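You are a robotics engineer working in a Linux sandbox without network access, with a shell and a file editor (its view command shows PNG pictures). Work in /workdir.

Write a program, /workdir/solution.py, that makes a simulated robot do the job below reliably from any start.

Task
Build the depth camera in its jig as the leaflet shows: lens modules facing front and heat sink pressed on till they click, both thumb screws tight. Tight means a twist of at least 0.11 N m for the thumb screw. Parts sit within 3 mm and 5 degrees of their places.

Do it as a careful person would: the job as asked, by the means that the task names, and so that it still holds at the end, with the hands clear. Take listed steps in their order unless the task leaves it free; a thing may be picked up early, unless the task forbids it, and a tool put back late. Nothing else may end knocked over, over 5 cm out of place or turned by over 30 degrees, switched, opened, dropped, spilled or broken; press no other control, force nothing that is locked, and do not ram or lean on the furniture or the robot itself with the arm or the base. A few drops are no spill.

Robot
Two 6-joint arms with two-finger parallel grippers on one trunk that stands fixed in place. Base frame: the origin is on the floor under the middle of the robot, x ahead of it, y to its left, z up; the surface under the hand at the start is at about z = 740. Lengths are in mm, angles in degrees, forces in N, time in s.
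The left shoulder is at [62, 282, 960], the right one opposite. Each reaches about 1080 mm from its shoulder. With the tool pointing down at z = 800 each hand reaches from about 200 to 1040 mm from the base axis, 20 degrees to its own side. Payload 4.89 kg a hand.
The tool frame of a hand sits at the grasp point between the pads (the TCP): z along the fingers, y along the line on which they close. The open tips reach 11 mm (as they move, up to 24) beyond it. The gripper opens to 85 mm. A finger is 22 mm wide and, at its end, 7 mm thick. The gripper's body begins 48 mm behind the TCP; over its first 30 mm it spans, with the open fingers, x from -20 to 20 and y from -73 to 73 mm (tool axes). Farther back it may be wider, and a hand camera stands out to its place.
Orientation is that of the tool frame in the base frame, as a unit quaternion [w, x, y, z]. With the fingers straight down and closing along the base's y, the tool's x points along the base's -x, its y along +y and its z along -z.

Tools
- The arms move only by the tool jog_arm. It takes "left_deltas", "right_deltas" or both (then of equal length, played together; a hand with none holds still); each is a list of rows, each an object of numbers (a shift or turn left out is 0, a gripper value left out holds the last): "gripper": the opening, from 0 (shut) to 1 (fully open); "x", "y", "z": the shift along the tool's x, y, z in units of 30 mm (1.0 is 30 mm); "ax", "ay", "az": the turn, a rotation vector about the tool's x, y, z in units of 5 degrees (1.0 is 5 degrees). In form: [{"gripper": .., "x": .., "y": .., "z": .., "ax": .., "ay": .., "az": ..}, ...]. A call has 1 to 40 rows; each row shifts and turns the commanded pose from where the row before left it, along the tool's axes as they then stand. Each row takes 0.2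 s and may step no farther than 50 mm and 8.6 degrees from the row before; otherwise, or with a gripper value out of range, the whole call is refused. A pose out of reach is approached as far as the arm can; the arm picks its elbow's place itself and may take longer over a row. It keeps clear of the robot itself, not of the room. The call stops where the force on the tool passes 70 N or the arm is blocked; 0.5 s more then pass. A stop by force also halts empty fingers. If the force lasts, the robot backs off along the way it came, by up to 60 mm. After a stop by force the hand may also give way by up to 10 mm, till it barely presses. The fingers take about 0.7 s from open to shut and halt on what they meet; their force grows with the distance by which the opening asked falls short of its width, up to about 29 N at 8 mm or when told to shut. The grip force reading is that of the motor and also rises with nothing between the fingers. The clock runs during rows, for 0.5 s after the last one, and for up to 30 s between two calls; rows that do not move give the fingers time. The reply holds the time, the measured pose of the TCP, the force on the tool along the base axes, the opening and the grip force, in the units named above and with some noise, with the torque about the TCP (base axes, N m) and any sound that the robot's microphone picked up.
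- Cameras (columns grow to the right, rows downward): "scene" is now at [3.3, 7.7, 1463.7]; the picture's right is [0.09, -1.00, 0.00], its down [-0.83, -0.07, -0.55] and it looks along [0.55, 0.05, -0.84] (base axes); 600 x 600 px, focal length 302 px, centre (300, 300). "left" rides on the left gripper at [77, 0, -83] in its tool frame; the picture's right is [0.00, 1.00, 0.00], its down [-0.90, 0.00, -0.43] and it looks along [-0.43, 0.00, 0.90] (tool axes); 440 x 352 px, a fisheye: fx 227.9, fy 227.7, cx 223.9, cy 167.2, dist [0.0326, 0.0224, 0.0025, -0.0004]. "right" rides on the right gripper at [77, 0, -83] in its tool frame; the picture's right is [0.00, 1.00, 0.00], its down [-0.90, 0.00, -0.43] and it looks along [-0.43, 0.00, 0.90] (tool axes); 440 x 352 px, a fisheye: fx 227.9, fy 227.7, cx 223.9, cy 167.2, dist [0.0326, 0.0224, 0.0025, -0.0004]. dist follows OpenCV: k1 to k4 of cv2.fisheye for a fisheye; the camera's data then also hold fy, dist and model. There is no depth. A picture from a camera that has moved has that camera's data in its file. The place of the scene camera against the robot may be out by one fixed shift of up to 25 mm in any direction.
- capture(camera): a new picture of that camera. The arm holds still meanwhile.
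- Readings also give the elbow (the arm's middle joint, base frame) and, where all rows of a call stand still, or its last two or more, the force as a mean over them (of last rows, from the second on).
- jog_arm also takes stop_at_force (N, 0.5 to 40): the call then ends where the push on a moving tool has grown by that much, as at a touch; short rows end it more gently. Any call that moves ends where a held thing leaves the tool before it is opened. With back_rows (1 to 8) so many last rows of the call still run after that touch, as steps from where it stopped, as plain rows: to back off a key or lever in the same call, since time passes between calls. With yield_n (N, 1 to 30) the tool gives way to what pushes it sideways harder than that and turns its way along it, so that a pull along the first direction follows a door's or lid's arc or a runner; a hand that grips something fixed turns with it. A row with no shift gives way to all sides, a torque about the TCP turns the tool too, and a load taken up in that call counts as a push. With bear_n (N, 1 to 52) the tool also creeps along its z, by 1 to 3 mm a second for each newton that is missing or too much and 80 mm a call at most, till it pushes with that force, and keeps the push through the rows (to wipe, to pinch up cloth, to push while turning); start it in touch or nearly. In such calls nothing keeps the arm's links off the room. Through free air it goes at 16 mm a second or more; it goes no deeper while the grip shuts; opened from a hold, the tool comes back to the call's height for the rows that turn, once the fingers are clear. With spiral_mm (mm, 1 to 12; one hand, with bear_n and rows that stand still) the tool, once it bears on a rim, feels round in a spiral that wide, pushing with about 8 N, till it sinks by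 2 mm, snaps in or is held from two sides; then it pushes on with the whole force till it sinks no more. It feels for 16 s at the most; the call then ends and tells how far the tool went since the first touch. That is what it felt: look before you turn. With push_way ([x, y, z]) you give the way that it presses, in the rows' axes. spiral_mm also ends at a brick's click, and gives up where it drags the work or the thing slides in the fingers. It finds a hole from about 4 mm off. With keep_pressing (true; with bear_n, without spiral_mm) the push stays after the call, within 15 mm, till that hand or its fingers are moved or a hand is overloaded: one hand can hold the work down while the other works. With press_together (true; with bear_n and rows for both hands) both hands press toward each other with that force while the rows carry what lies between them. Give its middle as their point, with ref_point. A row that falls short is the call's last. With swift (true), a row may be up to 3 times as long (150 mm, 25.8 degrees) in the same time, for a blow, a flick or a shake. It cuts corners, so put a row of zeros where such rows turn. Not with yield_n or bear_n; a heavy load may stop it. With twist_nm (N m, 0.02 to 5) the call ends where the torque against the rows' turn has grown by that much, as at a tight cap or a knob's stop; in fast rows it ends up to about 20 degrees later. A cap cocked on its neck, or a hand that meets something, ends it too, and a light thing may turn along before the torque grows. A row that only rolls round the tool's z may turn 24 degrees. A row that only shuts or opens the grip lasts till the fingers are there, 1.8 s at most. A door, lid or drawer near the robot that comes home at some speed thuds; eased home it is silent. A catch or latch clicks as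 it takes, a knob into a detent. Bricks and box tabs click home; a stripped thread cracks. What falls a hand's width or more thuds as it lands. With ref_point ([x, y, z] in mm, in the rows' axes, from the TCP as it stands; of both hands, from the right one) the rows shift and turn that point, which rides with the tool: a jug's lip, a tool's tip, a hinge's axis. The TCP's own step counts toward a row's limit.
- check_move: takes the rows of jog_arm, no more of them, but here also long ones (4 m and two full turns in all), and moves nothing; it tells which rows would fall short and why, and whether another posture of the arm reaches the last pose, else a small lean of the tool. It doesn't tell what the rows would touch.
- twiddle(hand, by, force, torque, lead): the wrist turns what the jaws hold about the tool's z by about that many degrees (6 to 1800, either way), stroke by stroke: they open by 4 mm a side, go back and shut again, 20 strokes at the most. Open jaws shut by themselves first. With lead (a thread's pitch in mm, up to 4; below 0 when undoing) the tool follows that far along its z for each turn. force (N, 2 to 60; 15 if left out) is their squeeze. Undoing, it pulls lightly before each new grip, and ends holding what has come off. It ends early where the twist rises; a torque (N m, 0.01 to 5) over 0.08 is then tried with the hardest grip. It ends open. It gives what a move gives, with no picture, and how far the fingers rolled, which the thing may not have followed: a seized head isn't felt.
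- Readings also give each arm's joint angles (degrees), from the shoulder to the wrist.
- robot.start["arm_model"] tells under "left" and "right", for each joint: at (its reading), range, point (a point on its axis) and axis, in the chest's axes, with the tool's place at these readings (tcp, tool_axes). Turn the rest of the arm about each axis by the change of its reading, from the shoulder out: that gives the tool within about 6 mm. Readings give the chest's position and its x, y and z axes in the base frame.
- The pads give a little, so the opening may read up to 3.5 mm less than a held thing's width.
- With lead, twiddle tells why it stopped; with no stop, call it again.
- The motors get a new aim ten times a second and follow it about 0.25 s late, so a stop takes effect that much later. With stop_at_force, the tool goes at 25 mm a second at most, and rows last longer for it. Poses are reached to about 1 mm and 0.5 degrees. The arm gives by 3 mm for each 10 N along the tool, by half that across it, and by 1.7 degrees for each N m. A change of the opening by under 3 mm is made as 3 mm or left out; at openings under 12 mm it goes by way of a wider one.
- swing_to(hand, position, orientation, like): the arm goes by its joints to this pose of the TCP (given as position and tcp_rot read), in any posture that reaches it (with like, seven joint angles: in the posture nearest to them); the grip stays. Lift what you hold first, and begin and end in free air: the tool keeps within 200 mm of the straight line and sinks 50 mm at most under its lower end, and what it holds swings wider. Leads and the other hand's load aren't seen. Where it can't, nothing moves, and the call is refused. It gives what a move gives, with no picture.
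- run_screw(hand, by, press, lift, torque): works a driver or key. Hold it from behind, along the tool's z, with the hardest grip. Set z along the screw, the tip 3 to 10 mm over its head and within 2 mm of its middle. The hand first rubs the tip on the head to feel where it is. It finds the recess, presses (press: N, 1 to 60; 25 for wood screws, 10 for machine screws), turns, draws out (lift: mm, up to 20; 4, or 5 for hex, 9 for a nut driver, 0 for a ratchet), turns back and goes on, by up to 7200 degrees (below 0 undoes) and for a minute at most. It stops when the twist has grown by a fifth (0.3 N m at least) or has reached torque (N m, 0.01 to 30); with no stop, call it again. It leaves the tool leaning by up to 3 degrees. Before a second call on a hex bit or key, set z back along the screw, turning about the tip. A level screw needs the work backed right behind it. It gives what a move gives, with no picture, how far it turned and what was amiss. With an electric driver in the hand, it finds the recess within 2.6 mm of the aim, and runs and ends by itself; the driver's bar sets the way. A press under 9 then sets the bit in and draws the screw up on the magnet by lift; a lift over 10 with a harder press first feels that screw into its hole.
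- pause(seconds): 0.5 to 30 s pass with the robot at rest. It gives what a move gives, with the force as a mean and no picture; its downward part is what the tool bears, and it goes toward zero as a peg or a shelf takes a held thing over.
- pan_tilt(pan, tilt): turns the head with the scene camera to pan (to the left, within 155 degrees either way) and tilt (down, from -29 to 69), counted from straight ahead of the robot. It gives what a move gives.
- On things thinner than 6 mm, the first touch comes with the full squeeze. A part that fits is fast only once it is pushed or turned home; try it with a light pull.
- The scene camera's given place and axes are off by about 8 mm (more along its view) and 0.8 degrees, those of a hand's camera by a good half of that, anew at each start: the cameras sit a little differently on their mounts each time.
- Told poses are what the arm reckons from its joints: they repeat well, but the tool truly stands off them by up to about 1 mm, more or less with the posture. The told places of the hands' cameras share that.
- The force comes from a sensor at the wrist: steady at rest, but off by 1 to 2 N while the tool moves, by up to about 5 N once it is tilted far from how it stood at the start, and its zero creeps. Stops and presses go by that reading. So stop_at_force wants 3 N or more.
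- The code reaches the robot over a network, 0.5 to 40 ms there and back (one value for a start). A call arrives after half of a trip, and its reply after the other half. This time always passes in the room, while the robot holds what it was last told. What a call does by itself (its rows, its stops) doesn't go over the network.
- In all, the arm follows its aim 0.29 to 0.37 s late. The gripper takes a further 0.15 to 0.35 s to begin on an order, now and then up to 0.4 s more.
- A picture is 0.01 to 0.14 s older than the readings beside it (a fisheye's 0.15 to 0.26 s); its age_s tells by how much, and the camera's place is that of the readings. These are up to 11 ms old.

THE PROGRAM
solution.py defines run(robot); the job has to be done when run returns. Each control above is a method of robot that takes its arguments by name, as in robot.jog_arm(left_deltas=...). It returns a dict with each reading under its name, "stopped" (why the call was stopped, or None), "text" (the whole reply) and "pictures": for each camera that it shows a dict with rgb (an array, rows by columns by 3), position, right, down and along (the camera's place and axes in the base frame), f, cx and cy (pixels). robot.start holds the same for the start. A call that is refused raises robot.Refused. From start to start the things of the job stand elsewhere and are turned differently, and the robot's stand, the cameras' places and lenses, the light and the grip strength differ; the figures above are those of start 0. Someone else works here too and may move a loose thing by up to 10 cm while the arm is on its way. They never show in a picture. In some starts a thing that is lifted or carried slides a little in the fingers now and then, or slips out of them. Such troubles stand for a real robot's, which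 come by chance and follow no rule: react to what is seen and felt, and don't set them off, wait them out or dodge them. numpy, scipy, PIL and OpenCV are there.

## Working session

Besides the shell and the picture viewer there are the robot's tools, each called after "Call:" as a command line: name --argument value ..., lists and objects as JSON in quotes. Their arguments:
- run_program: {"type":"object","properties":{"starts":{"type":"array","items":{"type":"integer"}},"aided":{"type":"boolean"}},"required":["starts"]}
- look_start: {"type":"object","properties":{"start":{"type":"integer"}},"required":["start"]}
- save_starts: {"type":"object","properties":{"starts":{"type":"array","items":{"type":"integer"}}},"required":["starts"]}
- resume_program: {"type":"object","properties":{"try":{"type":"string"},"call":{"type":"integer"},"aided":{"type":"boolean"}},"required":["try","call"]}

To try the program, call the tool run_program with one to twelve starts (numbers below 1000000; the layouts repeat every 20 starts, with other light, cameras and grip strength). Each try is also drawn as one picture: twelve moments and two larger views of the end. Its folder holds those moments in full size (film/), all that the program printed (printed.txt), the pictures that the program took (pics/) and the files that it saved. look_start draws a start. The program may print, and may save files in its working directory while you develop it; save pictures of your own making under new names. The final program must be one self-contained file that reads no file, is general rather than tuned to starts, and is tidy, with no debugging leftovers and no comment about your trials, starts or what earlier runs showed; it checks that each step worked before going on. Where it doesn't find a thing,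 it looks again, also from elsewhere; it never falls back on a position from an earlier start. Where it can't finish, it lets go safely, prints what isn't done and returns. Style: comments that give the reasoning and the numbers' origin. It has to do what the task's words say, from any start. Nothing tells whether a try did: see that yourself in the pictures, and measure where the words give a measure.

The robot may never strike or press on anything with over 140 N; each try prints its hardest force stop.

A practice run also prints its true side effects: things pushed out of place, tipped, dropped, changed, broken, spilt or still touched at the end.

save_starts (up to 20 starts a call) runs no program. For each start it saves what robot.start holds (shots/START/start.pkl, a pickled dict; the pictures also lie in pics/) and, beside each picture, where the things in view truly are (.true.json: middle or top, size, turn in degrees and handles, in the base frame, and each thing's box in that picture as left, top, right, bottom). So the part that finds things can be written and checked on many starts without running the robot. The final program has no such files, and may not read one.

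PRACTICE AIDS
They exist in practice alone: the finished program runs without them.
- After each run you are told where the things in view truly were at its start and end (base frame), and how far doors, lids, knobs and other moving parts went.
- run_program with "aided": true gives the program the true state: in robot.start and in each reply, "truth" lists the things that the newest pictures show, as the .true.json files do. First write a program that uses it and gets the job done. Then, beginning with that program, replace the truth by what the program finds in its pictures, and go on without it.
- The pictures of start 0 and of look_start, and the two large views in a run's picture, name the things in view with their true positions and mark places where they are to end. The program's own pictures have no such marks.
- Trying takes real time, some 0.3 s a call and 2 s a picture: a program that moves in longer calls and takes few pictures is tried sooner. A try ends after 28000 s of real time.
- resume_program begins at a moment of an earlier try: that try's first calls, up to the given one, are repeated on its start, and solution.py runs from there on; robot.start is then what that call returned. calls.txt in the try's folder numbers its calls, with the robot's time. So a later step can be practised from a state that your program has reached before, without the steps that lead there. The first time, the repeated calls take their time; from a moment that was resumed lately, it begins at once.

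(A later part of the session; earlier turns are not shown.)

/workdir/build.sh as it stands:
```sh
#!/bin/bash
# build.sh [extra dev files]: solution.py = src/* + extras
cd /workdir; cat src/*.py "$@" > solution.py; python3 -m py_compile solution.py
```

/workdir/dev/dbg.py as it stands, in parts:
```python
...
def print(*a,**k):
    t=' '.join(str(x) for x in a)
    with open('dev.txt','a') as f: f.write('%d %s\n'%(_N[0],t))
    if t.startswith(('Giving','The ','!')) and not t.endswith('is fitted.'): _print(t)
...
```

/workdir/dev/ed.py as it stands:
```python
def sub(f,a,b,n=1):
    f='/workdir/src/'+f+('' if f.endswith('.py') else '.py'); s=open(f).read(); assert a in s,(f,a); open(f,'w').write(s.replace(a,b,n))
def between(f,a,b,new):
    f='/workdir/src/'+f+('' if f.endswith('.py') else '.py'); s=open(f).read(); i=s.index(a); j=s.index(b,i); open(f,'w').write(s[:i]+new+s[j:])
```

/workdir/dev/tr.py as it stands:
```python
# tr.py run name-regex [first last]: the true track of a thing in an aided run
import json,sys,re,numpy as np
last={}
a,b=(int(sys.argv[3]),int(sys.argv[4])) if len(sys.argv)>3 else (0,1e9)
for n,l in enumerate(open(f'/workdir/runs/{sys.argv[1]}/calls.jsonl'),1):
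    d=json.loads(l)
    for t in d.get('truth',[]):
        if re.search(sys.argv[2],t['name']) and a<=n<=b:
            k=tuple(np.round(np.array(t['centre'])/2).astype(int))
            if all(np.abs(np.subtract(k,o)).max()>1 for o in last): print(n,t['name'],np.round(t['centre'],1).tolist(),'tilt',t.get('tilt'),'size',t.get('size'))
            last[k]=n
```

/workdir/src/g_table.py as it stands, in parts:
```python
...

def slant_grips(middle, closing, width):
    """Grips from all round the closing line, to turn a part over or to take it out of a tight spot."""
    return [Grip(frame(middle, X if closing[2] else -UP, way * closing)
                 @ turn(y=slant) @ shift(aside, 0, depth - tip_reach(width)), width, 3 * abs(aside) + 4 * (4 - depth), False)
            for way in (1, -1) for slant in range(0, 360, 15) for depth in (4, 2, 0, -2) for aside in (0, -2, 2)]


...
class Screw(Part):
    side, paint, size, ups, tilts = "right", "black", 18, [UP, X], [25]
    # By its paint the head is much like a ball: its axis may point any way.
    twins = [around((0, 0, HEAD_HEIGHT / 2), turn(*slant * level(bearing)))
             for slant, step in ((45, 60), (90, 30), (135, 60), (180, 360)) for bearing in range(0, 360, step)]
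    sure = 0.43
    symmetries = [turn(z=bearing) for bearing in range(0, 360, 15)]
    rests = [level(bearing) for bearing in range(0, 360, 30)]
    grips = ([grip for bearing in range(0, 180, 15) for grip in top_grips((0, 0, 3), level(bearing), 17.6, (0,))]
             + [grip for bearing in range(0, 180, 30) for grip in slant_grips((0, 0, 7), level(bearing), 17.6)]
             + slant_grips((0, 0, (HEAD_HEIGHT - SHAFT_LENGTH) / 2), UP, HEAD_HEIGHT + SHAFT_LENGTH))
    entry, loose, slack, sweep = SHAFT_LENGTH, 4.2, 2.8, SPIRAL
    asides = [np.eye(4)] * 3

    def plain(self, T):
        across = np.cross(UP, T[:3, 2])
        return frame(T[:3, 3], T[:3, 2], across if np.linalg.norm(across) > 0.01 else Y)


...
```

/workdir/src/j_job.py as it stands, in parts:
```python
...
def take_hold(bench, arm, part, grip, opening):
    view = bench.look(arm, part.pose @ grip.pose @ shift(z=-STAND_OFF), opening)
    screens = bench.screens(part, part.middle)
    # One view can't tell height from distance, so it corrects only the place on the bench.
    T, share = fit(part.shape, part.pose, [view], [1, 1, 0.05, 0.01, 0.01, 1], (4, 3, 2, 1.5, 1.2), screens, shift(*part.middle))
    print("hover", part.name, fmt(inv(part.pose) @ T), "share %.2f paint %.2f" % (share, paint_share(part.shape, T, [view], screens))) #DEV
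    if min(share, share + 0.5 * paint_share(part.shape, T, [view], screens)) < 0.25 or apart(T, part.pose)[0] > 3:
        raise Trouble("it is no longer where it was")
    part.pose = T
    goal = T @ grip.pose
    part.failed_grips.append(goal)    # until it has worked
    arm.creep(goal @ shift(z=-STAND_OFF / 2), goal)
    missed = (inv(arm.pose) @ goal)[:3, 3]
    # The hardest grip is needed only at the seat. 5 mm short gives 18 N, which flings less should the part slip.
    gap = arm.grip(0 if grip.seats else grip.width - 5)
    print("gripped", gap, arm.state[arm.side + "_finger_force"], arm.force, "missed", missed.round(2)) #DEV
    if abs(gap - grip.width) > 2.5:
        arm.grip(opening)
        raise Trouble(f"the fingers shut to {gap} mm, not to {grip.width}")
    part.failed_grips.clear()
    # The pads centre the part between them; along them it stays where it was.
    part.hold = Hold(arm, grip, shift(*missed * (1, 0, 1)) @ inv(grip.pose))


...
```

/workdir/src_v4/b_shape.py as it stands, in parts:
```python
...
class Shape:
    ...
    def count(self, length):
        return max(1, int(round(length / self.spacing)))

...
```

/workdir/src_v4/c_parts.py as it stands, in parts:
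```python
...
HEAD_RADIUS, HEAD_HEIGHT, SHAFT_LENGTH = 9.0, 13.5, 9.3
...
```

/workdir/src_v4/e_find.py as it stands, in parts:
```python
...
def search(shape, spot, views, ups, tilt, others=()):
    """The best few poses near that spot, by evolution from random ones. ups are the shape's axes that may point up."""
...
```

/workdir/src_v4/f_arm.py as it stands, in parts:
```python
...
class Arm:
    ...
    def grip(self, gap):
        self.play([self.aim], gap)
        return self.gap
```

Call:
run_program --starts '[76,77,78,79,80,81,82,83,84,85]' --aided true

```text
start 76: the program ran to its end; ended at 1074 s after 336 calls; force stops 0; side effects: none; picture: runs/022_start76/film.png
truly, at the start (base frame, mm): circuit board middle [724.0, 233.0, 758.0], turned 90.0 degrees; face plate middle [526.0, -109.0, 761.0], turned -96.0 degrees; camera cover middle [679.0, -116.0, 755.0], turned 145.0 degrees; lens module middle [561.0, 176.0, 752.0], turned -111.0 degrees; lens module middle [559.0, 366.0, 754.0], turned -88.0 degrees; lens module middle [561.0, 301.0, 754.0], turned -88.0 degrees; heat sink middle [653.0, 365.0, 754.0], turned 87.0 degrees; thumb screw middle [601.0, -217.0, 763.0], turned -71.0 degrees; thumb screw middle [649.0, -227.0, 763.0], turned 84.0 degrees; parts pad middle [624.0, 303.0, 746.0], turned -88.0 degrees; black plug middle [630.0, 559.0, 746.0], turned -90.0 degrees; parts pad middle [597.0, -146.0, 750.0], turned -96.0 degrees; black lead middle [537.0, 605.0, 743.0]; black plug middle [629.0, 651.0, 746.0], turned -90.0 degrees; camera case middle [695.0, 80.0, 768.0], turned -90.0 degrees; green plug middle [629.0, 690.0, 746.0], turned -90.0 degrees
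truly, at the end (base frame, mm): circuit board middle [724.0, 233.0, 758.0], turned 90.0 degrees; face plate middle [526.0, -109.0, 761.0], turned -96.0 degrees; camera cover middle [695.0, 80.0, 793.0], turned -90.0 degrees; lens module middle [561.0, 176.0, 752.0], turned -111.0 degrees; lens module middle [559.0, 366.0, 754.0], turned -88.0 degrees; lens module middle [605.0, 231.0, 754.0], turned -74.0 degrees; heat sink middle [653.0, 365.0, 754.0], turned 87.0 degrees; thumb screw middle [742.0, 120.0, 792.0], turned 87.0 degrees; thumb screw middle [743.0, 40.0, 792.0], turned -145.0 degrees; treat box left lid wing middle [550.0, -437.0, 741.0], turned to 0.0 degrees (shut 90.0, open 0.0); treat box left back ear middle [540.0, -546.0, 741.0], turned to 0.0 degrees (shut 90.0, open 0.0); black lead middle [537.0, 605.0, 743.0]; treat box left side middle [540.0, -656.0, 741.0], turned to 0.0 degrees (shut 90.0, open 0.0); black plug middle [630.0, 559.0, 746.0], turned -90.0 degrees; treat box lid middle [660.0, -440.0, 741.0], turned to 0.0 degrees (shut 90.0, open 0.0); treat box back wall middle [660.0, -546.0, 741.0], turned to -0.0 degrees (shut 90.0, open 0.0)
truly, parts that move: treat box lid flap turns from 90 (shut) to 0 (open) degrees: 0 at the start, 0 to 0 on the way, 0 at the end; treat box lid turns from 90 (shut) to 0 (open) degrees: 0 at the start, 0 to 0 on the way, 0 at the end; treat box right lid wing turns from 90 (shut) to 0 (open) degrees: 0 at the start, 0 to 0 on the way, 0 at the end; treat box left lid wing turns from 90 (shut) to 0 (open) degrees: 0 at the start, 0 to 0 on the way, 0 at the end; treat box left back ear turns from 90 (shut) to 0 (open) degrees: 0 at the start, 0 to 0 on the way, 0 at the end; treat box left side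 turns from 90 (shut) to 0 (open) degrees: 0 at the start, 0 to 0 on the way, 0 at the end; treat box back wall turns from 90 (shut) to 0 (open) degrees: -0 at the start, -0 to -0 on the way, -0 at the end
The left thumb screw: DROP row 20.
The left thumb screw: DROP row 10.
The right thumb screw: DROP row 17.
The right thumb screw: DROP row 6.

start 77: the program ran to its end; ended at 857 s after 270 calls; force stops 0; side effects: none; picture: runs/022_start77/film.png
truly, at the start (base frame, mm): circuit board middle [422.0, 183.0, 751.0], turned 156.0 degrees; face plate middle [490.0, -108.0, 761.0], turned -88.0 degrees; camera cover middle [449.0, 29.0, 752.0], turned -169.0 degrees; lens module middle [474.0, 285.0, 754.0], turned -129.0 degrees; lens module middle [480.0, 393.0, 754.0], turned -93.0 degrees; lens module middle [476.0, 329.0, 754.0], turned -93.0 degrees; heat sink middle [582.0, 388.0, 754.0], turned -93.0 degrees; thumb screw middle [570.0, -210.0, 763.0], turned 92.0 degrees; thumb screw middle [630.0, -208.0, 763.0], turned 92.0 degrees; black plug middle [530.0, 559.0, 746.0], turned -90.0 degrees; parts pad middle [539.0, 325.0, 746.0], turned -93.0 degrees; black lead middle [437.0, 605.0, 743.0]; parts pad middle [567.0, -135.0, 750.0], turned -88.0 degrees; black plug middle [530.0, 651.0, 746.0], turned -90.0 degrees; camera case middle [595.0, 80.0, 768.0], turned -90.0 degrees; green plug middle [530.0, 690.0, 746.0], turned -90.0 degrees
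truly, at the end (base frame, mm): circuit board middle [422.0, 183.0, 751.0], turned 156.0 degrees; face plate middle [491.0, -108.0, 761.0], turned -88.0 degrees; camera cover middle [595.0, 80.0, 793.0], turned -90.0 degrees; lens module middle [474.0, 285.0, 754.0], turned -129.0 degrees; lens module middle [480.0, 393.0, 754.0], turned -93.0 degrees; lens module middle [476.0, 329.0, 754.0], turned -93.0 degrees; heat sink middle [582.0, 388.0, 754.0], turned -93.0 degrees; thumb screw middle [643.0, 40.0, 792.0], turned -53.0 degrees; thumb screw middle [643.0, 120.0, 792.0], turned -45.0 degrees; treat box left lid wing middle [449.0, -437.0, 741.0], turned to 0.0 degrees (shut 90.0, open 0.0); treat box left back ear middle [440.0, -546.0, 741.0], turned to 0.0 degrees (shut 90.0, open 0.0); black lead middle [437.0, 605.0, 743.0]; black plug middle [530.0, 559.0, 746.0], turned -90.0 degrees; treat box lid middle [560.0, -440.0, 741.0], turned to 0.0 degrees (shut 90.0, open 0.0); treat box back wall middle [560.0, -546.0, 741.0], turned to -0.0 degrees (shut 90.0, open 0.0); treat box left side middle [439.0, -657.0, 741.0], turned to 0.0 degrees (shut 90.0, open 0.0)
truly, parts that move: treat box lid flap turns from 90 (shut) to 0 (open) degrees: 0 at the start, 0 to 0 on the way, 0 at the end; treat box lid turns from 90 (shut) to 0 (open) degrees: 0 at the start, 0 to 0 on the way, 0 at the end; treat box right lid wing turns from 90 (shut) to 0 (open) degrees: 0 at the start, 0 to 0 on the way, 0 at the end; treat box left lid wing turns from 90 (shut) to 0 (open) degrees: 0 at the start, 0 to 0 on the way, 0 at the end; treat box left back ear turns from 90 (shut) to 0 (open) degrees: 0 at the start, 0 to 0 on the way, 0 at the end; treat box back wall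 turns from 90 (shut) to 0 (open) degrees: -0 at the start, -0 to -0 on the way, -0 at the end; treat box left side turns from 90 (shut) to 0 (open) degrees: 0 at the start, 0 to 0 on the way, 0 at the end
The left thumb screw: DROP row 15.
The left thumb screw: DROP row 15.
The right thumb screw: DROP row 11.
The right thumb screw: DROP row 4.

start 78: the program ran to its end; ended at 954 s after 325 calls; force stops 0; side effects: none; picture: runs/022_start78/film.png
truly, at the start (base frame, mm): circuit board middle [694.0, 407.0, 751.0], turned -28.0 degrees; face plate middle [507.0, -151.0, 761.0], turned -85.0 degrees; camera cover middle [609.0, -110.0, 755.0], turned 129.0 degrees; lens module middle [474.0, 106.0, 749.0], turned 21.0 degrees; lens module middle [500.0, 387.0, 754.0], turned -86.0 degrees; lens module middle [505.0, 322.0, 754.0], turned -86.0 degrees; heat sink middle [603.0, 394.0, 754.0], turned -86.0 degrees; thumb screw middle [609.0, -264.0, 756.0], turned 67.0 degrees; thumb screw middle [670.0, -255.0, 756.0], turned -71.0 degrees; parts pad middle [567.0, 327.0, 746.0], turned -86.0 degrees; camera case middle [595.0, 80.0, 768.0], turned -90.0 degrees; parts pad middle [585.0, -174.0, 750.0], turned -85.0 degrees; black plug middle [530.0, 559.0, 746.0], turned -90.0 degrees; camera leaflet middle [850.0, 13.0, 873.0], turned -83.0 degrees; black plug middle [530.0, 651.0, 746.0], turned -90.0 degrees; black lead middle [437.0, 605.0, 743.0]
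truly, at the end (base frame, mm): circuit board middle [694.0, 407.0, 751.0], turned -28.0 degrees; face plate middle [507.0, -151.0, 761.0], turned -85.0 degrees; camera cover middle [595.0, 79.0, 793.0], turned -89.0 degrees; lens module middle [474.0, 106.0, 749.0], turned 21.0 degrees; lens module middle [500.0, 387.0, 754.0], turned -86.0 degrees; lens module middle [505.0, 322.0, 754.0], turned -86.0 degrees; heat sink middle [603.0, 394.0, 754.0], turned -86.0 degrees; thumb screw middle [643.0, 120.0, 792.0], turned 144.0 degrees; thumb screw middle [643.0, 40.0, 792.0], turned 159.0 degrees; treat box left lid wing middle [449.0, -437.0, 741.0], turned to 0.0 degrees (shut 90.0, open 0.0); treat box left back ear middle [440.0, -546.0, 741.0], turned to 0.0 degrees (shut 90.0, open 0.0); black lead middle [437.0, 605.0, 743.0]; black plug middle [530.0, 559.0, 746.0], turned -90.0 degrees; treat box lid middle [560.0, -440.0, 741.0], turned to 0.0 degrees (shut 90.0, open 0.0); treat box back wall middle [560.0, -546.0, 741.0], turned to -0.0 degrees (shut 90.0, open 0.0); treat box left side middle [439.0, -657.0, 741.0], turned to 0.0 degrees (shut 90.0, open 0.0)
truly, parts that move: treat box lid flap turns from 90 (shut) to 0 (open) degrees: 0 at the start, 0 to 0 on the way, 0 at the end; treat box lid turns from 90 (shut) to 0 (open) degrees: 0 at the start, 0 to 0 on the way, 0 at the end; treat box right lid wing turns from 90 (shut) to 0 (open) degrees: 0 at the start, 0 to 0 on the way, 0 at the end; treat box left lid wing turns from 90 (shut) to 0 (open) degrees: 0 at the start, 0 to 0 on the way, 0 at the end; treat box left back ear turns from 90 (shut) to 0 (open) degrees: 0 at the start, 0 to 0 on the way, 0 at the end; treat box back wall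 turns from 90 (shut) to 0 (open) degrees: -0 at the start, -0 to -0 on the way, -0 at the end; treat box left side turns from 90 (shut) to 0 (open) degrees: 0 at the start, 0 to 0 on the way, 0 at the end; treat box right back ear turns from 90 (shut) to 0 (open) degrees: 0 at the start, 0 to 0 on the way, 0 at the end
The left thumb screw: the fingers shut to 0.0 mm, not to 17.6.
The left thumb screw: DROP row 19.
The left thumb screw: DROP row 11.
The right thumb screw: DROP row 1.
The right thumb screw: DROP row 16.

start 79: the program ran to its end; ended at 1187 s after 417 calls; force stops 0; side effects: none; picture: runs/022_start79/film.png
truly, at the start (base frame, mm): circuit board middle [522.0, 133.0, 761.0], turned 118.0 degrees; face plate middle [463.0, -279.0, 761.0], turned -82.0 degrees; camera cover middle [642.0, -247.0, 754.0], turned 7.0 degrees; lens module middle [439.0, 114.0, 754.0], turned -91.0 degrees; lens module middle [441.0, 244.0, 754.0], turned -91.0 degrees; lens module middle [440.0, 179.0, 754.0], turned -91.0 degrees; heat sink middle [544.0, 242.0, 754.0], turned -91.0 degrees; thumb screw middle [552.0, -373.0, 763.0], turned 98.0 degrees; thumb screw middle [637.0, -365.0, 754.0], turned 96.0 degrees; parts pad middle [542.0, -298.0, 750.0], turned -82.0 degrees; camera case middle [595.0, -70.0, 768.0], turned -90.0 degrees; parts pad middle [503.0, 178.0, 746.0], turned -91.0 degrees; treat box lid flap middle [560.0, -489.0, 741.0], turned to 0.0 degrees (shut 90.0, open 0.0); camera leaflet middle [831.0, 7.0, 873.0], turned -86.0 degrees; black plug middle [530.0, 409.0, 746.0], turned -90.0 degrees; treat box right lid wing middle [671.0, -587.0, 741.0], turned to 0.0 degrees (shut 90.0, open 0.0)
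truly, at the end (base frame, mm): circuit board middle [522.0, 133.0, 761.0], turned 118.0 degrees; face plate middle [463.0, -279.0, 761.0], turned -82.0 degrees; camera cover middle [595.0, -70.0, 793.0], turned -90.0 degrees; lens module middle [439.0, 114.0, 754.0], turned -91.0 degrees; lens module middle [441.0, 244.0, 754.0], turned -91.0 degrees; lens module middle [440.0, 179.0, 754.0], turned -91.0 degrees; heat sink middle [544.0, 242.0, 754.0], turned -91.0 degrees; thumb screw middle [643.0, -30.0, 792.0], turned -148.0 degrees; thumb screw middle [643.0, -110.0, 792.0], turned 102.0 degrees; black lead middle [437.0, 455.0, 743.0]; black plug middle [530.0, 501.0, 746.0], turned -90.0 degrees; treat box left lid wing middle [450.0, -587.0, 741.0], turned to 0.0 degrees (shut 90.0, open 0.0); green plug middle [529.0, 540.0, 746.0], turned -90.0 degrees; black plug middle [530.0, 409.0, 746.0], turned -90.0 degrees; treat box lid flap middle [560.0, -489.0, 741.0], turned to 0.0 degrees (shut 90.0, open 0.0); treat box lid middle [560.0, -590.0, 741.0], turned to 0.0 degrees (shut 90.0, open 0.0)
truly, parts that move: treat box lid flap turns from 90 (shut) to 0 (open) degrees: 0 at the start, 0 to 0 on the way, 0 at the end; treat box right lid wing turns from 90 (shut) to 0 (open) degrees: 0 at the start, 0 to 0 on the way, 0 at the end; treat box lid turns from 90 (shut) to 0 (open) degrees: 0 at the start, 0 to 0 on the way, 0 at the end; treat box left lid wing turns from 90 (shut) to 0 (open) degrees: 0 at the start, 0 to 0 on the way, 0 at the end
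The left thumb screw: DROP row 17.
The left thumb screw: DROP row 16.
The right thumb screw: DROP row 2.
The right thumb screw: DROP row 3.
The right thumb screw: the right arm stopped: stopped in row 5 (right hand): the held thing left the tool; the commanded pose is now the measured one.
The right thumb screw: the right arm stopped: stopped in row 14 (right hand): the held thing left the tool; the commanded pose is now the measured one.
The right thumb screw: the right arm stopped: stopped in row 12 (right hand): the held thing left the tool; the commanded pose is now the measured one.
The right thumb screw: the right arm stopped: stopped in row 6 (right hand): the held thing left the tool; the commanded pose is now the measured one.

start 80: the program ran to its end; ended at 1025 s after 438 calls; force stops 0; side effects: none; picture: runs/022_start80/film.png
truly, at the start (base frame, mm): circuit board middle [773.0, 349.0, 751.0], turned -80.0 degrees; face plate middle [554.0, -164.0, 761.0], turned -93.0 degrees; camera cover middle [709.0, -136.0, 754.0], turned 173.0 degrees; lens module middle [558.0, 3.0, 749.0], turned 88.0 degrees; lens module middle [586.0, 354.0, 754.0], turned -96.0 degrees; lens module middle [578.0, 273.0, 754.0], turned -133.0 degrees; heat sink middle [689.0, 344.0, 754.0], turned -96.0 degrees; thumb screw middle [635.0, -251.0, 754.0], turned -33.0 degrees; thumb screw middle [674.0, -248.0, 756.0], turned 145.0 degrees; parts pad middle [627.0, -199.0, 750.0], turned -93.0 degrees; black plug middle [630.0, 509.0, 746.0], turned -90.0 degrees; black lead middle [537.0, 555.0, 743.0]; black plug middle [630.0, 601.0, 746.0], turned -90.0 degrees; parts pad middle [642.0, 283.0, 746.0], turned -96.0 degrees; green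 plug middle [630.0, 640.0, 746.0], turned -90.0 degrees; camera case middle [695.0, 30.0, 768.0], turned -90.0 degrees
truly, at the end (base frame, mm): circuit board middle [773.0, 349.0, 751.0], turned -80.0 degrees; face plate middle [554.0, -164.0, 761.0], turned -93.0 degrees; camera cover middle [695.0, 30.0, 793.0], turned -89.0 degrees; lens module middle [558.0, 3.0, 749.0], turned 88.0 degrees; lens module middle [586.0, 354.0, 754.0], turned -96.0 degrees; lens module middle [578.0, 273.0, 754.0], turned -133.0 degrees; heat sink middle [689.0, 344.0, 754.0], turned -96.0 degrees; thumb screw middle [743.0, -10.0, 792.0], turned -21.0 degrees; thumb screw middle [743.0, 70.0, 792.0], turned 33.0 degrees; treat box left lid wing middle [549.0, -487.0, 741.0], turned to 0.0 degrees (shut 90.0, open 0.0); black lead middle [537.0, 555.0, 743.0]; treat box left back ear middle [540.0, -596.0, 741.0], turned to 0.0 degrees (shut 90.0, open 0.0); black plug middle [630.0, 509.0, 746.0], turned -90.0 degrees; black plug middle [630.0, 601.0, 746.0], turned -90.0 degrees; treat box lid middle [660.0, -490.0, 741.0], turned to 0.0 degrees (shut 90.0, open 0.0); treat box lid flap middle [660.0, -389.0, 741.0], turned to 0.0 degrees (shut 90.0, open 0.0)
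truly, parts that move: treat box lid flap turns from 90 (shut) to 0 (open) degrees: 0 at the start, 0 to 0 on the way, 0 at the end; treat box lid turns from 90 (shut) to 0 (open) degrees: 0 at the start, 0 to 0 on the way, 0 at the end; treat box right lid wing turns from 90 (shut) to 0 (open) degrees: 0 at the start, 0 to 0 on the way, 0 at the end; treat box left lid wing turns from 90 (shut) to 0 (open) degrees: 0 at the start, 0 to 0 on the way, 0 at the end; treat box left back ear turns from 90 (shut) to 0 (open) degrees: 0 at the start, 0 to 0 on the way, 0 at the end; treat box left side turns from 90 (shut) to 0 (open) degrees: 0 at the start, 0 to 0 on the way, 0 at the end
The left thumb screw: DROP row 13.
The left thumb screw: DROP row 4.
The right thumb screw: DROP row 10.
The right thumb screw: DROP row 20.

start 81: the program ran to its end; ended at 830 s after 262 calls; force stops 0; side effects: none; picture: runs/022_start81/film.png
truly, at the start (base frame, mm): circuit board middle [617.0, 172.0, 755.0], turned -169.0 degrees; face plate middle [523.0, -206.0, 761.0], turned -89.0 degrees; camera cover middle [487.0, -32.0, 753.0], turned 123.0 degrees; lens module middle [551.0, 162.0, 754.0], turned 10.0 degrees; lens module middle [534.0, 340.0, 754.0], turned -81.0 degrees; lens module middle [545.0, 276.0, 754.0], turned -81.0 degrees; heat sink middle [636.0, 357.0, 754.0], turned -81.0 degrees; thumb screw middle [599.0, -310.0, 763.0], turned 91.0 degrees; thumb screw middle [671.0, -332.0, 754.0], turned 31.0 degrees; parts pad middle [607.0, 286.0, 746.0], turned -81.0 degrees; parts pad middle [598.0, -235.0, 750.0], turned -89.0 degrees; black plug middle [580.0, 509.0, 746.0], turned -90.0 degrees; treat box lid flap middle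 [610.0, -389.0, 741.0], turned to 0.0 degrees (shut 90.0, open 0.0); camera case middle [645.0, 30.0, 768.0], turned -90.0 degrees; black lead middle [487.0, 555.0, 743.0]
truly, at the end (base frame, mm): circuit board middle [617.0, 172.0, 755.0], turned -169.0 degrees; face plate middle [523.0, -206.0, 761.0], turned -89.0 degrees; camera cover middle [645.0, 30.0, 793.0], turned -90.0 degrees; lens module middle [551.0, 162.0, 754.0], turned 10.0 degrees; lens module middle [534.0, 340.0, 754.0], turned -81.0 degrees; lens module middle [545.0, 276.0, 754.0], turned -81.0 degrees; heat sink middle [636.0, 357.0, 754.0], turned -81.0 degrees; thumb screw middle [693.0, -10.0, 792.0], turned 142.0 degrees; thumb screw middle [693.0, 70.0, 792.0], turned 34.0 degrees; treat box left lid wing middle [499.0, -487.0, 741.0], turned to 0.0 degrees (shut 90.0, open 0.0); black lead middle [487.0, 555.0, 743.0]; treat box left back ear middle [490.0, -596.0, 741.0], turned to 0.0 degrees (shut 90.0, open 0.0); black plug middle [580.0, 509.0, 746.0], turned -90.0 degrees; treat box lid middle [610.0, -490.0, 741.0], turned to 0.0 degrees (shut 90.0, open 0.0); black plug middle [580.0, 601.0, 746.0], turned -90.0 degrees; treat box lid flap middle [610.0, -389.0, 741.0], turned to 0.0 degrees (shut 90.0, open 0.0)
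truly, parts that move: treat box lid flap turns from 90 (shut) to 0 (open) degrees: 0 at the start, 0 to 0 on the way, 0 at the end; treat box lid turns from 90 (shut) to 0 (open) degrees: 0 at the start, 0 to 0 on the way, 0 at the end; treat box right lid wing turns from 90 (shut) to 0 (open) degrees: 0 at the start, 0 to 0 on the way, 0 at the end; treat box left lid wing turns from 90 (shut) to 0 (open) degrees: 0 at the start, 0 to 0 on the way, 0 at the end; treat box left back ear turns from 90 (shut) to 0 (open) degrees: 0 at the start, 0 to 0 on the way, 0 at the end; treat box right back ear turns from 90 (shut) to 0 (open) degrees: 0 at the start, 0 to 0 on the way, 0 at the end; treat box back wall turns from 90 (shut) to 0 (open) degrees: -0 at the start, -0 to -0 on the way, -0 at the end
The left thumb screw: DROP row 8.
The left thumb screw: DROP row 29.
The left thumb screw: the fingers shut to 17.6 mm, not to 22.8.
The right thumb screw: DROP row 22.

start 82: the program ran to its end; ended at 748 s after 229 calls; force stops 0; side effects: none; picture: runs/022_start82/film.png
truly, at the start (base frame, mm): circuit board middle [642.0, 176.0, 761.0], turned 53.0 degrees; face plate middle [586.0, -233.0, 761.0], turned -96.0 degrees; camera cover middle [721.0, -201.0, 755.0], turned -80.0 degrees; lens module middle [540.0, 153.0, 754.0], turned -98.0 degrees; lens module middle [573.0, 298.0, 754.0], turned -2.0 degrees; lens module middle [549.0, 217.0, 754.0], turned -98.0 degrees; heat sink middle [659.0, 268.0, 754.0], turned -98.0 degrees; thumb screw middle [661.0, -344.0, 763.0], turned 38.0 degrees; thumb screw middle [729.0, -332.0, 756.0], turned -98.0 degrees; parts pad middle [611.0, 209.0, 746.0], turned -98.0 degrees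; black plug middle [630.0, 459.0, 746.0], turned -90.0 degrees; black lead middle [537.0, 505.0, 743.0]; parts pad middle [658.0, -271.0, 750.0], turned -96.0 degrees; camera case middle [695.0, -20.0, 768.0], turned -90.0 degrees; black plug middle [630.0, 551.0, 746.0], turned -90.0 degrees; green plug middle [630.0, 590.0, 746.0], turned -90.0 degrees
truly, at the end (base frame, mm): circuit board middle [642.0, 176.0, 761.0], turned 53.0 degrees; face plate middle [586.0, -233.0, 761.0], turned -96.0 degrees; camera cover middle [695.0, -20.0, 793.0], turned -90.0 degrees; lens module middle [540.0, 153.0, 754.0], turned -98.0 degrees; lens module middle [573.0, 298.0, 754.0], turned -2.0 degrees; lens module middle [549.0, 217.0, 754.0], turned -98.0 degrees; heat sink middle [659.0, 268.0, 754.0], turned -98.0 degrees; thumb screw middle [743.0, -60.0, 792.0], turned -72.0 degrees; thumb screw middle [743.0, 20.0, 792.0], turned 54.0 degrees; black lead middle [537.0, 505.0, 743.0]; treat box left lid wing middle [549.0, -537.0, 741.0], turned to 0.0 degrees (shut 90.0, open 0.0); treat box left back ear middle [540.0, -646.0, 741.0], turned to 0.0 degrees (shut 90.0, open 0.0); black plug middle [630.0, 459.0, 746.0], turned -90.0 degrees; black plug middle [630.0, 551.0, 746.0], turned -90.0 degrees; green plug middle [630.0, 590.0, 746.0], turned -90.0 degrees; treat box lid flap middle [660.0, -439.0, 741.0], turned to 0.0 degrees (shut 90.0, open 0.0)
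truly, parts that move: treat box lid flap turns from 90 (shut) to 0 (open) degrees: 0 at the start, 0 to 0 on the way, 0 at the end; treat box lid turns from 90 (shut) to 0 (open) degrees: 0 at the start, 0 to 0 on the way, 0 at the end; treat box right lid wing turns from 90 (shut) to 0 (open) degrees: 0 at the start, 0 to 0 on the way, 0 at the end; treat box left lid wing turns from 90 (shut) to 0 (open) degrees: 0 at the start, 0 to 0 on the way, 0 at the end; treat box left back ear turns from 90 (shut) to 0 (open) degrees: 0 at the start, 0 to 0 on the way, 0 at the end; treat box back wall turns from 90 (shut) to 0 (open) degrees: -0 at the start, -0 to -0 on the way, -0 at the end
The left thumb screw: DROP row 22.
The right thumb screw: DROP row 11.
The right thumb screw: DROP row 7.

start 83: the program ran to its end; ended at 883 s after 282 calls; force stops 0; side effects: none; picture: runs/022_start83/film.png
truly, at the start (base frame, mm): circuit board middle [594.0, 150.0, 760.0], turned -171.0 degrees; face plate middle [415.0, -259.0, 761.0], turned -88.0 degrees; camera cover middle [510.0, -225.0, 755.0], turned -52.0 degrees; lens module middle [433.0, 140.0, 754.0], turned 130.0 degrees; lens module middle [481.0, 305.0, 754.0], turned -107.0 degrees; lens module middle [462.0, 243.0, 754.0], turned -107.0 degrees; heat sink middle [560.0, 270.0, 754.0], turned 99.0 degrees; thumb screw middle [494.0, -361.0, 763.0], turned 92.0 degrees; thumb screw middle [541.0, -340.0, 756.0], turned -92.0 degrees; parts pad middle [522.0, 225.0, 746.0], turned -107.0 degrees; black plug middle [480.0, 459.0, 746.0], turned -90.0 degrees; parts pad middle [491.0, -286.0, 750.0], turned -88.0 degrees; treat box lid flap middle [510.0, -439.0, 741.0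], turned to 0.0 degrees (shut 90.0, open 0.0); camera leaflet middle [811.0, -59.0, 873.0], turned -91.0 degrees; treat box right lid wing middle [621.0, -537.0, 741.0], turned to 0.0 degrees (shut 90.0, open 0.0); camera case middle [545.0, -20.0, 768.0], turned -90.0 degrees
truly, at the end (base frame, mm): circuit board middle [594.0, 150.0, 760.0], turned -171.0 degrees; face plate middle [415.0, -259.0, 761.0], turned -88.0 degrees; camera cover middle [545.0, -20.0, 793.0], turned -89.0 degrees; lens module middle [433.0, 140.0, 754.0], turned 130.0 degrees; lens module middle [481.0, 305.0, 754.0], turned -107.0 degrees; lens module middle [462.0, 243.0, 754.0], turned -107.0 degrees; heat sink middle [560.0, 270.0, 754.0], turned 99.0 degrees; thumb screw middle [593.0, 21.0, 792.0], turned -33.0 degrees; thumb screw middle [593.0, -59.0, 792.0], turned 65.0 degrees; black lead middle [387.0, 505.0, 743.0]; black plug middle [480.0, 459.0, 746.0], turned -90.0 degrees; treat box left lid wing middle [400.0, -537.0, 741.0], turned to 0.0 degrees (shut 90.0, open 0.0); black plug middle [480.0, 551.0, 746.0], turned -90.0 degrees; treat box lid flap middle [510.0, -439.0, 741.0], turned to 0.0 degrees (shut 90.0, open 0.0); treat box lid middle [510.0, -540.0, 741.0], turned to 0.0 degrees (shut 90.0, open 0.0); green plug middle [479.0, 590.0, 746.0], turned -90.0 degrees
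truly, parts that move: treat box lid flap turns from 90 (shut) to 0 (open) degrees: 0 at the start, 0 to 0 on the way, 0 at the end; treat box right lid wing turns from 90 (shut) to 0 (open) degrees: 0 at the start, 0 to 0 on the way, 0 at the end; treat box lid turns from 90 (shut) to 0 (open) degrees: 0 at the start, 0 to 0 on the way, 0 at the end; treat box left lid wing turns from 90 (shut) to 0 (open) degrees: 0 at the start, 0 to 0 on the way, 0 at the end; treat box left back ear turns from 90 (shut) to 0 (open) degrees: 0 at the start, 0 to 0 on the way, 0 at the end; treat box back wall turns from 90 (shut) to 0 (open) degrees: -0 at the start, -0 to -0 on the way, -0 at the end
The left thumb screw: DROP row 20.
The left thumb screw: DROP row 13.
The right thumb screw: DROP row 15.
The right thumb screw: DROP row 19.

start 84: the program ran to its end; ended at 892 s after 295 calls; force stops 0; side effects: none; picture: runs/022_start84/film.png
truly, at the start (base frame, mm): circuit board middle [750.0, 469.0, 751.0], turned -114.0 degrees; face plate middle [604.0, -177.0, 761.0], turned -96.0 degrees; camera cover middle [721.0, -138.0, 755.0], turned -80.0 degrees; lens module middle [601.0, 288.0, 754.0], turned -81.0 degrees; lens module middle [612.0, 388.0, 754.0], turned -97.0 degrees; lens module middle [605.0, 324.0, 754.0], turned -97.0 degrees; heat sink middle [733.0, 375.0, 754.0], turned -154.0 degrees; thumb screw middle [667.0, -289.0, 763.0], turned 84.0 degrees; thumb screw middle [731.0, -346.0, 754.0], turned 63.0 degrees; black plug middle [630.0, 509.0, 746.0], turned -90.0 degrees; black lead middle [537.0, 555.0, 743.0]; black plug middle [630.0, 601.0, 746.0], turned -90.0 degrees; camera case middle [695.0, 30.0, 768.0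], turned -90.0 degrees; green plug middle [630.0, 640.0, 746.0], turned -90.0 degrees; parts pad middle [667.0, 316.0, 746.0], turned -97.0 degrees; parts pad middle [675.0, -214.0, 750.0], turned -96.0 degrees
truly, at the end (base frame, mm): circuit board middle [750.0, 469.0, 751.0], turned -114.0 degrees; face plate middle [604.0, -177.0, 761.0], turned -96.0 degrees; camera cover middle [695.0, 30.0, 793.0], turned -90.0 degrees; lens module middle [601.0, 288.0, 754.0], turned -81.0 degrees; lens module middle [612.0, 388.0, 754.0], turned -97.0 degrees; lens module middle [605.0, 324.0, 754.0], turned -97.0 degrees; heat sink middle [733.0, 375.0, 754.0], turned -154.0 degrees; thumb screw middle [743.0, 70.0, 792.0], turned 109.0 degrees; treat box left lid wing middle [549.0, -487.0, 741.0], turned to 0.0 degrees (shut 90.0, open 0.0); black lead middle [537.0, 555.0, 743.0]; treat box left back ear middle [540.0, -596.0, 741.0], turned to 0.0 degrees (shut 90.0, open 0.0); black plug middle [630.0, 509.0, 746.0], turned -90.0 degrees; black plug middle [630.0, 601.0, 746.0], turned -90.0 degrees; treat box lid middle [660.0, -490.0, 741.0], turned to 0.0 degrees (shut 90.0, open 0.0); treat box lid flap middle [660.0, -389.0, 741.0], turned to 0.0 degrees (shut 90.0, open 0.0); treat box left side middle [539.0, -707.0, 741.0], turned to 0.0 degrees (shut 90.0, open 0.0)
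truly, parts that move: treat box lid flap turns from 90 (shut) to 0 (open) degrees: 0 at the start, 0 to 0 on the way, 0 at the end; treat box lid turns from 90 (shut) to 0 (open) degrees: 0 at the start, 0 to 0 on the way, 0 at the end; treat box right lid wing turns from 90 (shut) to 0 (open) degrees: 0 at the start, 0 to 0 on the way, 0 at the end; treat box left lid wing turns from 90 (shut) to 0 (open) degrees: 0 at the start, 0 to 0 on the way, 0 at the end; treat box left back ear turns from 90 (shut) to 0 (open) degrees: 0 at the start, 0 to 0 on the way, 0 at the end; treat box left side turns from 90 (shut) to 0 (open) degrees: 0 at the start, 0 to 0 on the way, 0 at the end; treat box right back ear turns from 90 (shut) to 0 (open) degrees: 0 at the start, 0 to 0 on the way, 0 at the end; treat box back wall turns from 90 (shut) to 0 (open) degrees: -0 at the start, -0 to -0 on the way, -0 at the end
The left thumb screw: DROP row 15.
The left thumb screw: DROP row 16.
The right thumb screw: DROP row 19.
The right thumb screw: DROP row 10.

start 85: the program ran to its end; ended at 1007 s after 347 calls; force stops 0; side effects: none; picture: runs/022_start85/film.png
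truly, at the start (base frame, mm): circuit board middle [414.0, 105.0, 753.0], turned -153.0 degrees; face plate middle [395.0, -147.0, 761.0], turned -89.0 degrees; camera cover middle [535.0, -94.0, 754.0], turned 170.0 degrees; lens module middle [393.0, 252.0, 749.0], turned 1.0 degrees; lens module middle [453.0, 437.0, 754.0], turned -108.0 degrees; lens module middle [428.0, 393.0, 754.0], turned -4.0 degrees; heat sink middle [551.0, 405.0, 754.0], turned -108.0 degrees; thumb screw middle [492.0, -208.0, 756.0], turned -165.0 degrees; thumb screw middle [532.0, -250.0, 763.0], turned 91.0 degrees; parts pad middle [492.0, 356.0, 746.0], turned -108.0 degrees; parts pad middle [470.0, -176.0, 750.0], turned -89.0 degrees; black plug middle [480.0, 559.0, 746.0], turned -90.0 degrees; treat box lid flap middle [510.0, -339.0, 741.0], turned to 0.0 degrees (shut 90.0, open 0.0); camera leaflet middle [789.0, 163.0, 873.0], turned -97.0 degrees; camera case middle [545.0, 80.0, 768.0], turned -90.0 degrees; black lead middle [387.0, 605.0, 743.0]
truly, at the end (base frame, mm): circuit board middle [414.0, 105.0, 753.0], turned -153.0 degrees; face plate middle [395.0, -147.0, 761.0], turned -89.0 degrees; camera cover middle [544.0, 80.0, 793.0], turned -90.0 degrees; lens module middle [393.0, 252.0, 749.0], turned 1.0 degrees; lens module middle [453.0, 437.0, 754.0], turned -108.0 degrees; lens module middle [428.0, 393.0, 754.0], turned -4.0 degrees; heat sink middle [551.0, 405.0, 754.0], turned -108.0 degrees; thumb screw middle [593.0, 120.0, 792.0], turned -31.0 degrees; thumb screw middle [593.0, 40.0, 792.0], turned 17.0 degrees; treat box left lid wing middle [399.0, -437.0, 741.0], turned to 0.0 degrees (shut 90.0, open 0.0); treat box left back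 ear middle [390.0, -546.0, 741.0], turned to 0.0 degrees (shut 90.0, open 0.0); black plug middle [480.0, 559.0, 746.0], turned -90.0 degrees; treat box lid middle [510.0, -440.0, 741.0], turned to 0.0 degrees (shut 90.0, open 0.0); treat box back wall middle [510.0, -546.0, 741.0], turned to -0.0 degrees (shut 90.0, open 0.0); black lead middle [387.0, 605.0, 743.0]; parts pad middle [492.0, 356.0, 746.0], turned -108.0 degrees
truly, parts that move: treat box lid flap turns from 90 (shut) to 0 (open) degrees: 0 at the start, 0 to 0 on the way, 0 at the end; treat box lid turns from 90 (shut) to 0 (open) degrees: 0 at the start, 0 to 0 on the way, 0 at the end; treat box right lid wing turns from 90 (shut) to 0 (open) degrees: 0 at the start, 0 to 0 on the way, 0 at the end; treat box left lid wing turns from 90 (shut) to 0 (open) degrees: 0 at the start, 0 to 0 on the way, 0 at the end; treat box left back ear turns from 90 (shut) to 0 (open) degrees: 0 at the start, 0 to 0 on the way, 0 at the end; treat box back wall turns from 90 (shut) to 0 (open) degrees: -0 at the start, -0 to -0 on the way, -0 at the end
The left thumb screw: DROP row 20.
The left thumb screw: DROP row 17.
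The right thumb screw: DROP row 2.
The right thumb screw: DROP row 10.
```

```bash
cd /workdir; python3 dev/tr.py 022_start84 screw | tail -3; echo; awk '/cover is fitted/{f=1} f' runs/022_start79/dev.txt | grep -v "feel\|sightings\|>>\|twiddled\|base" | cut -c1-200 | tail -42; grep -B6 "shut to" runs/022_start78/dev.txt runs/022_start81/dev.txt | cut -c14-230
```

```text
265 thumb screw [744.0, -9.0, 812.0] tilt 1 size [18.0, 18.0, 23.0]
266 thumb screw [743.0, -10.0, 797.0] tilt 0 size [18.0, 18.0, 23.0]
283 thumb screw [743.0, -10.0, 793.0] tilt 0 size [18.0, 18.0, 23.0]

234 in hand right thumb screw [0.01, 0.04, -0.04] [0.0, -0.26, -0.01] 0.45 paint 0.53 gap 18.0
247 make_out right thumb screw [ 603. -291.  754.] -> [605.86, -293.33, 754.0] [-65.69, 71.51, 65.69] tilt 90 sure 0.53
248 plan right thumb screw cost 160 open 31.6 seat pick [607.48, -274.2, 775.14] [105.19, -114.51, 28.19] lean 30 roll 84 end [623.1, -115.35, 813.43] [-16.07, 119.16, 9.28] lean 60 roll -1 room 3.4
250 hover right thumb screw [-0.0, -0.07, 2.14] [0.09, 0.0, 0.0] share 0.67 paint 0.67
252 gripped 17.7 14.0 [1.07 1.92 0.01] missed [0.24 0.31 0.19]
257 The right thumb screw: DROP row 3.
270 make_out right thumb screw [ 609. -259.  748.] -> [608.15, -258.81, 759.45] [0.0, 180.0, -0.0] tilt 180 sure 0.70
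271 plan right thumb screw cost 277 open 31.6 rest pick [593.2, -250.19, 772.53] [35.16, 131.21, -14.56] lean 45 roll -34 end [602.37, -305.24, 771.29] [-100.84, -100.84, -41.77] lean 45 roll -88 room
273 hover right thumb screw [0.05, -0.24, -0.0] [-0.0, -0.0, 0.0] share 0.63 paint 0.61
275 gripped 17.7 14.5 [-0.54  1.3   1.92] missed [-0.09 -0.34  0.58]
278 The right thumb screw: the right arm stopped: stopped in row 5 (right hand): the held thing left the tool; the commanded pose is now the measured one.
291 make_out right thumb screw [ 609. -259.  749.] -> [608.12, -258.52, 759.64] [-0.0, -180.0, -0.01] tilt 180 sure 0.71
292 plan right thumb screw cost 277 open 31.6 rest pick [593.18, -249.89, 772.73] [35.16, 131.21, -14.56] lean 45 roll -34 end [602.37, -305.24, 771.29] [-100.84, -100.84, -41.77] lean 45 roll -88 roo
294 hover right thumb screw [0.63, 0.42, 0.0] [0.0, -0.0, -0.0] share 0.65 paint 0.61
296 gripped 17.7 15.1 [-0.49  1.3   1.74] missed [-0.32  0.39  0.26]
300 The right thumb screw: the right arm stopped: stopped in row 14 (right hand): the held thing left the tool; the commanded pose is now the measured one.
313 make_out right thumb screw [ 590. -251.  748.] -> [585.44, -245.8, 754.0] [47.35, 80.66, -47.36] tilt 90 sure 0.54
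314 plan right thumb screw cost 159 open 31.6 seat pick [594.8, -262.56, 775.14] [-77.37, -131.79, -20.72] lean 30 roll -63 end [623.1, -115.35, 813.43] [-16.07, 119.16, 9.28] lean 60 roll -1 room 3.4
316 hover right thumb screw [-0.0, -0.0, 0.48] [-0.17, 0.0, 0.0] share 0.62 paint 0.70
318 gripped 18.0 14.8 [0.   0.7  1.44] missed [ 0.3  -0.24  0.34]
322 The right thumb screw: the right arm stopped: stopped in row 12 (right hand): the held thing left the tool; the commanded pose is now the measured one.
335 make_out right thumb screw [ 682. -164.  752.] -> [681.56, -163.59, 754.82] [-0.0, 180.0, 0.0] tilt 180 sure 0.68
336 plan right thumb screw cost 276 open 31.6 rest pick [672.22, -179.76, 766.49] [-69.18, 119.82, 28.65] lean 45 roll 50 end [602.29, -303.83, 772.66] [-100.84, -100.84, -41.77] lean 45 roll -88 room
338 hover right thumb screw [-0.15, -0.15, -0.0] [0.0, 0.0, 0.0] share 0.65 paint 0.80
340 gripped 17.7 14.8 [-1.73  0.87  3.18] missed [0.12 0.22 0.57]
343 in hand right thumb screw [-0.14, 0.0, -0.11] [0.01, -0.19, -0.01] 0.51 paint 0.54 gap 17.7
356 make_out right thumb screw [ 602. -290.  754.] -> [603.29, -291.64, 754.0] [-69.66, 69.04, 69.66] tilt 90 sure 0.60
357 plan right thumb screw cost 160 open 31.6 seat pick [603.12, -272.43, 775.14] [110.94, -109.96, 29.73] lean 30 roll 89 end [623.1, -115.35, 813.43] [-16.07, 119.16, 9.28] lean 60 roll -1 room 3.4
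359 hover right thumb screw [-0.0, 0.53, 1.94] [0.12, 0.0, -0.0] share 0.68 paint 0.69
361 gripped 17.7 15.2 [ 1.43  2.06 -0.12] missed [-0.31  0.08 -0.47]
365 The right thumb screw: the right arm stopped: stopped in row 6 (right hand): the held thing left the tool; the commanded pose is now the measured one.
378 make_out right thumb screw [ 605. -286.  748.] -> [604.11, -292.68, 754.0] [-69.09, 69.41, 69.08] tilt 90 sure 0.61
379 plan right thumb screw cost 160 open 31.6 seat pick [604.2, -273.47, 775.14] [110.12, -110.63, 29.51] lean 30 roll 88 end [623.1, -115.35, 813.43] [-16.07, 119.16, 9.28] lean 60 roll -1 room 3.4
381 hover right thumb screw [-0.0, -0.11, 1.91] [0.08, 0.0, 0.0] share 0.66 paint 0.69
383 gripped 17.7 12.9 [ 1.52  1.87 -0.03] missed [ 0.14 -0.34 -0.32]
386 in hand right thumb screw [1.6, 0.01, 0.97] [-0.01, -0.33, 0.01] 0.41 paint 0.60 gap 17.7
388 lowered -0.20 aside [0.0, 0.0, 0.0] [0.0, 0.0, 0.0] dxy [-0.16 -0.18] F [ 0.1 -0.1  0.3] [-0.05, 0.23, -0.16]
399 make_out right thumb screw [ 643. -110.  796.] -> [643.17, -109.64, 794.71] [0.01, 0.01, -0.0] tilt 0 sure 0.70
401 hover right thumb screw [-0.14, 0.07, -0.0] [0.0, 0.0, -0.0] share 0.69 paint 0.83
403 gripped 17.7 29.3 [0.19 1.08 0.74] missed [-0.03  0.3  -0.55]
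416 confirm right thumb screw [0.06, -0.35, 0.53] [0.02, 0.01, -0.0] beside 0.4 above 0.5 turned 0.0 share 0.76 paint 0.80
416 The right thumb screw is fitted.
t78/dev.txt-59 confirm cover [0.53, -0.05, -0.19] [-0.06, 0.05, 0.46] beside 0.5 above -0.2 turned 0.5 share 0.75 paint 0.64
t78/dev.txt-59 The cover is fitted.
t78/dev.txt-68 make_out left thumb screw [ 610. -265.  755.] -> [609.12, -263.89, 753.4] [0.0, 0.0, -0.0] tilt 0 sure 0.62
t78/dev.txt-69 plan left thumb screw cost 2 open 31.6 seat pick [609.12, -263.89, 780.81] [-68.88, -166.3, -0.0] lean 0 roll -47 end [642.16, 119.71, 817.41] [47.31, -173.67, -0.0] lean 0 roll -3 room 4.4
t78/dev.txt-71 hover left thumb screw [0.13, -0.33, -0.0] [-0.0, -0.0, 0.0] share 0.73 paint 0.78
t78/dev.txt-73 gripped 0.0 21.1 [-0.2  -0.5   1.03] missed [ 0.02 -0.76 -0.28]
t78/dev.txt:75 The left thumb screw: the fingers shut to 0.0 mm, not to 17.6.

t81/dev.txt-101 The left thumb screw: DROP row 29.
t81/dev.txt-105 sightings left thumb screw [(1.41, [744.0, 107.0, 747.0]), (0.09, [619.0, 143.0, 749.0]), (0.12, [706.0, 95.0, 755.0]), (-0.14, [698.0, -33.0, 762.0]), (0.08, [818.0, 57.0, 754.0]), (-0.14, [830.0, 85.
t81/dev.txt-115 make_out left thumb screw [744. 107. 747.] -> [746.08, 109.68, 749.0] [97.85, 45.12, -97.85] tilt 90 sure 0.56
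t81/dev.txt-116 plan left thumb screw cost 239 open 36.8 rest pick [744.72, 108.08, 775.2] [-62.29, -168.88, 0.0] lean 0 roll -69 end [642.5, -189.14, 780.25] [0.0, 180.0, -0.0] lean 0 roll -9 room 1.3
t81/dev.txt-118 hover left thumb screw [-0.0, -0.02, 1.52] [-0.13, 0.0, 0.0] share 0.59 paint 0.73
t81/dev.txt-120 gripped 17.6 0.6 [-0.21  0.34  0.44] missed [ 0.05 -0.38  0.22]
t81/dev.txt:122 The left thumb screw: the fingers shut to 17.6 mm, not to 22.8.
```

```bash
cd /workdir; cat > dev/sl.py <<'E'
import re,glob,collections,sys
tot=collections.Counter(); 
for r in sorted(glob.glob('runs/0[12][0-9]_start*')):
    if int(r[5:8])<13: continue
    try: L=[l.rstrip() for l in open(r+'/dev.txt')]
    except: continue
    seq=''; cur=None
    for l in L:
        m=re.search(r'gripped ([\d.]+) ([\d.]+)',l)
        if m: seq+='H' if float(m[2])>22 else 'w'
        elif 'DROP' in l: seq=seq[:-1]+seq[-1:].replace('H','D').replace('w','d')
        elif re.search(r'The .*(left the tool|slipped)',l): seq+='!'
    if '!' in seq:
        print(r[5:],seq)
        for k in 'Hw': tot[k]+=seq.count(k); tot[k+'!']+=seq.count(k+'!')
    tot['runs']+=1; tot['slippy']+='!' in seq
print(tot)
E
python3 dev/sl.py
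```

```text
016_start40 HHHHHH!
016_start43 HHH!HH
016_start45 H!HHHHHHHHHHHH!H!
016_start47 HHHH!HHHHH!H!HHHH
016_start49 HHH!HHHHHHHHHHHH
016_start51 HHHH!H!HH!HHHHHHHH
019_start40 w!wwH
020_start52 HDHHDH!HHHHHHHHHHHH
020_start54 DHDHDHHDDH!HHwHH
020_start55 HHDHDwHww!dwHHHH
020_start60 DHHDHDHDDHHDw!w!wwwHwH
020_start63 HDHHH!wHHDHDHDHHHHDH
021_start65 HwHDw!wHDwHDwwwH!HDw!wHDHDwHwwH
021_start67 DHDHHHDHDwHDHHHH!wH
022_start79 HDwdwwHdwdw!w!w!ww!wH
Counter({'H': 148, 'runs': 48, 'w': 39, 'H!': 17, 'slippy': 15, 'w!': 10})
```

```bash
cd /workdir; cat > /tmp/e.py <<'E'
exec(open('/workdir/dev/ed.py').read())
sub('g_table','def slant_grips(middle, closing, width):','def slant_grips(middle, closing, width, depths=(4, 2, 0, -2)):')
sub('g_table','for depth in (4, 2, 0, -2) for aside','for depth in depths for aside')
sub('g_table','UP, HEAD_HEIGHT + SHAFT_LENGTH))','UP, HEAD_HEIGHT + SHAFT_LENGTH, (5, 3)))')
sub('j_job','''    # The hardest grip is needed only at the seat. 5 mm short gives 18 N, which flings less should the part slip.
    gap = arm.grip(0 if grip.seats else grip.width - 5)''','''    # The hardest grip is needed only at the seat. 8 mm short is nearly as firm, and flings less should the part slip.
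    gap = arm.grip(0 if grip.seats else grip.width - 8)''')
E
python3 /tmp/e.py; ./build.sh dev/dbg.py
```

```text
(no output)
```

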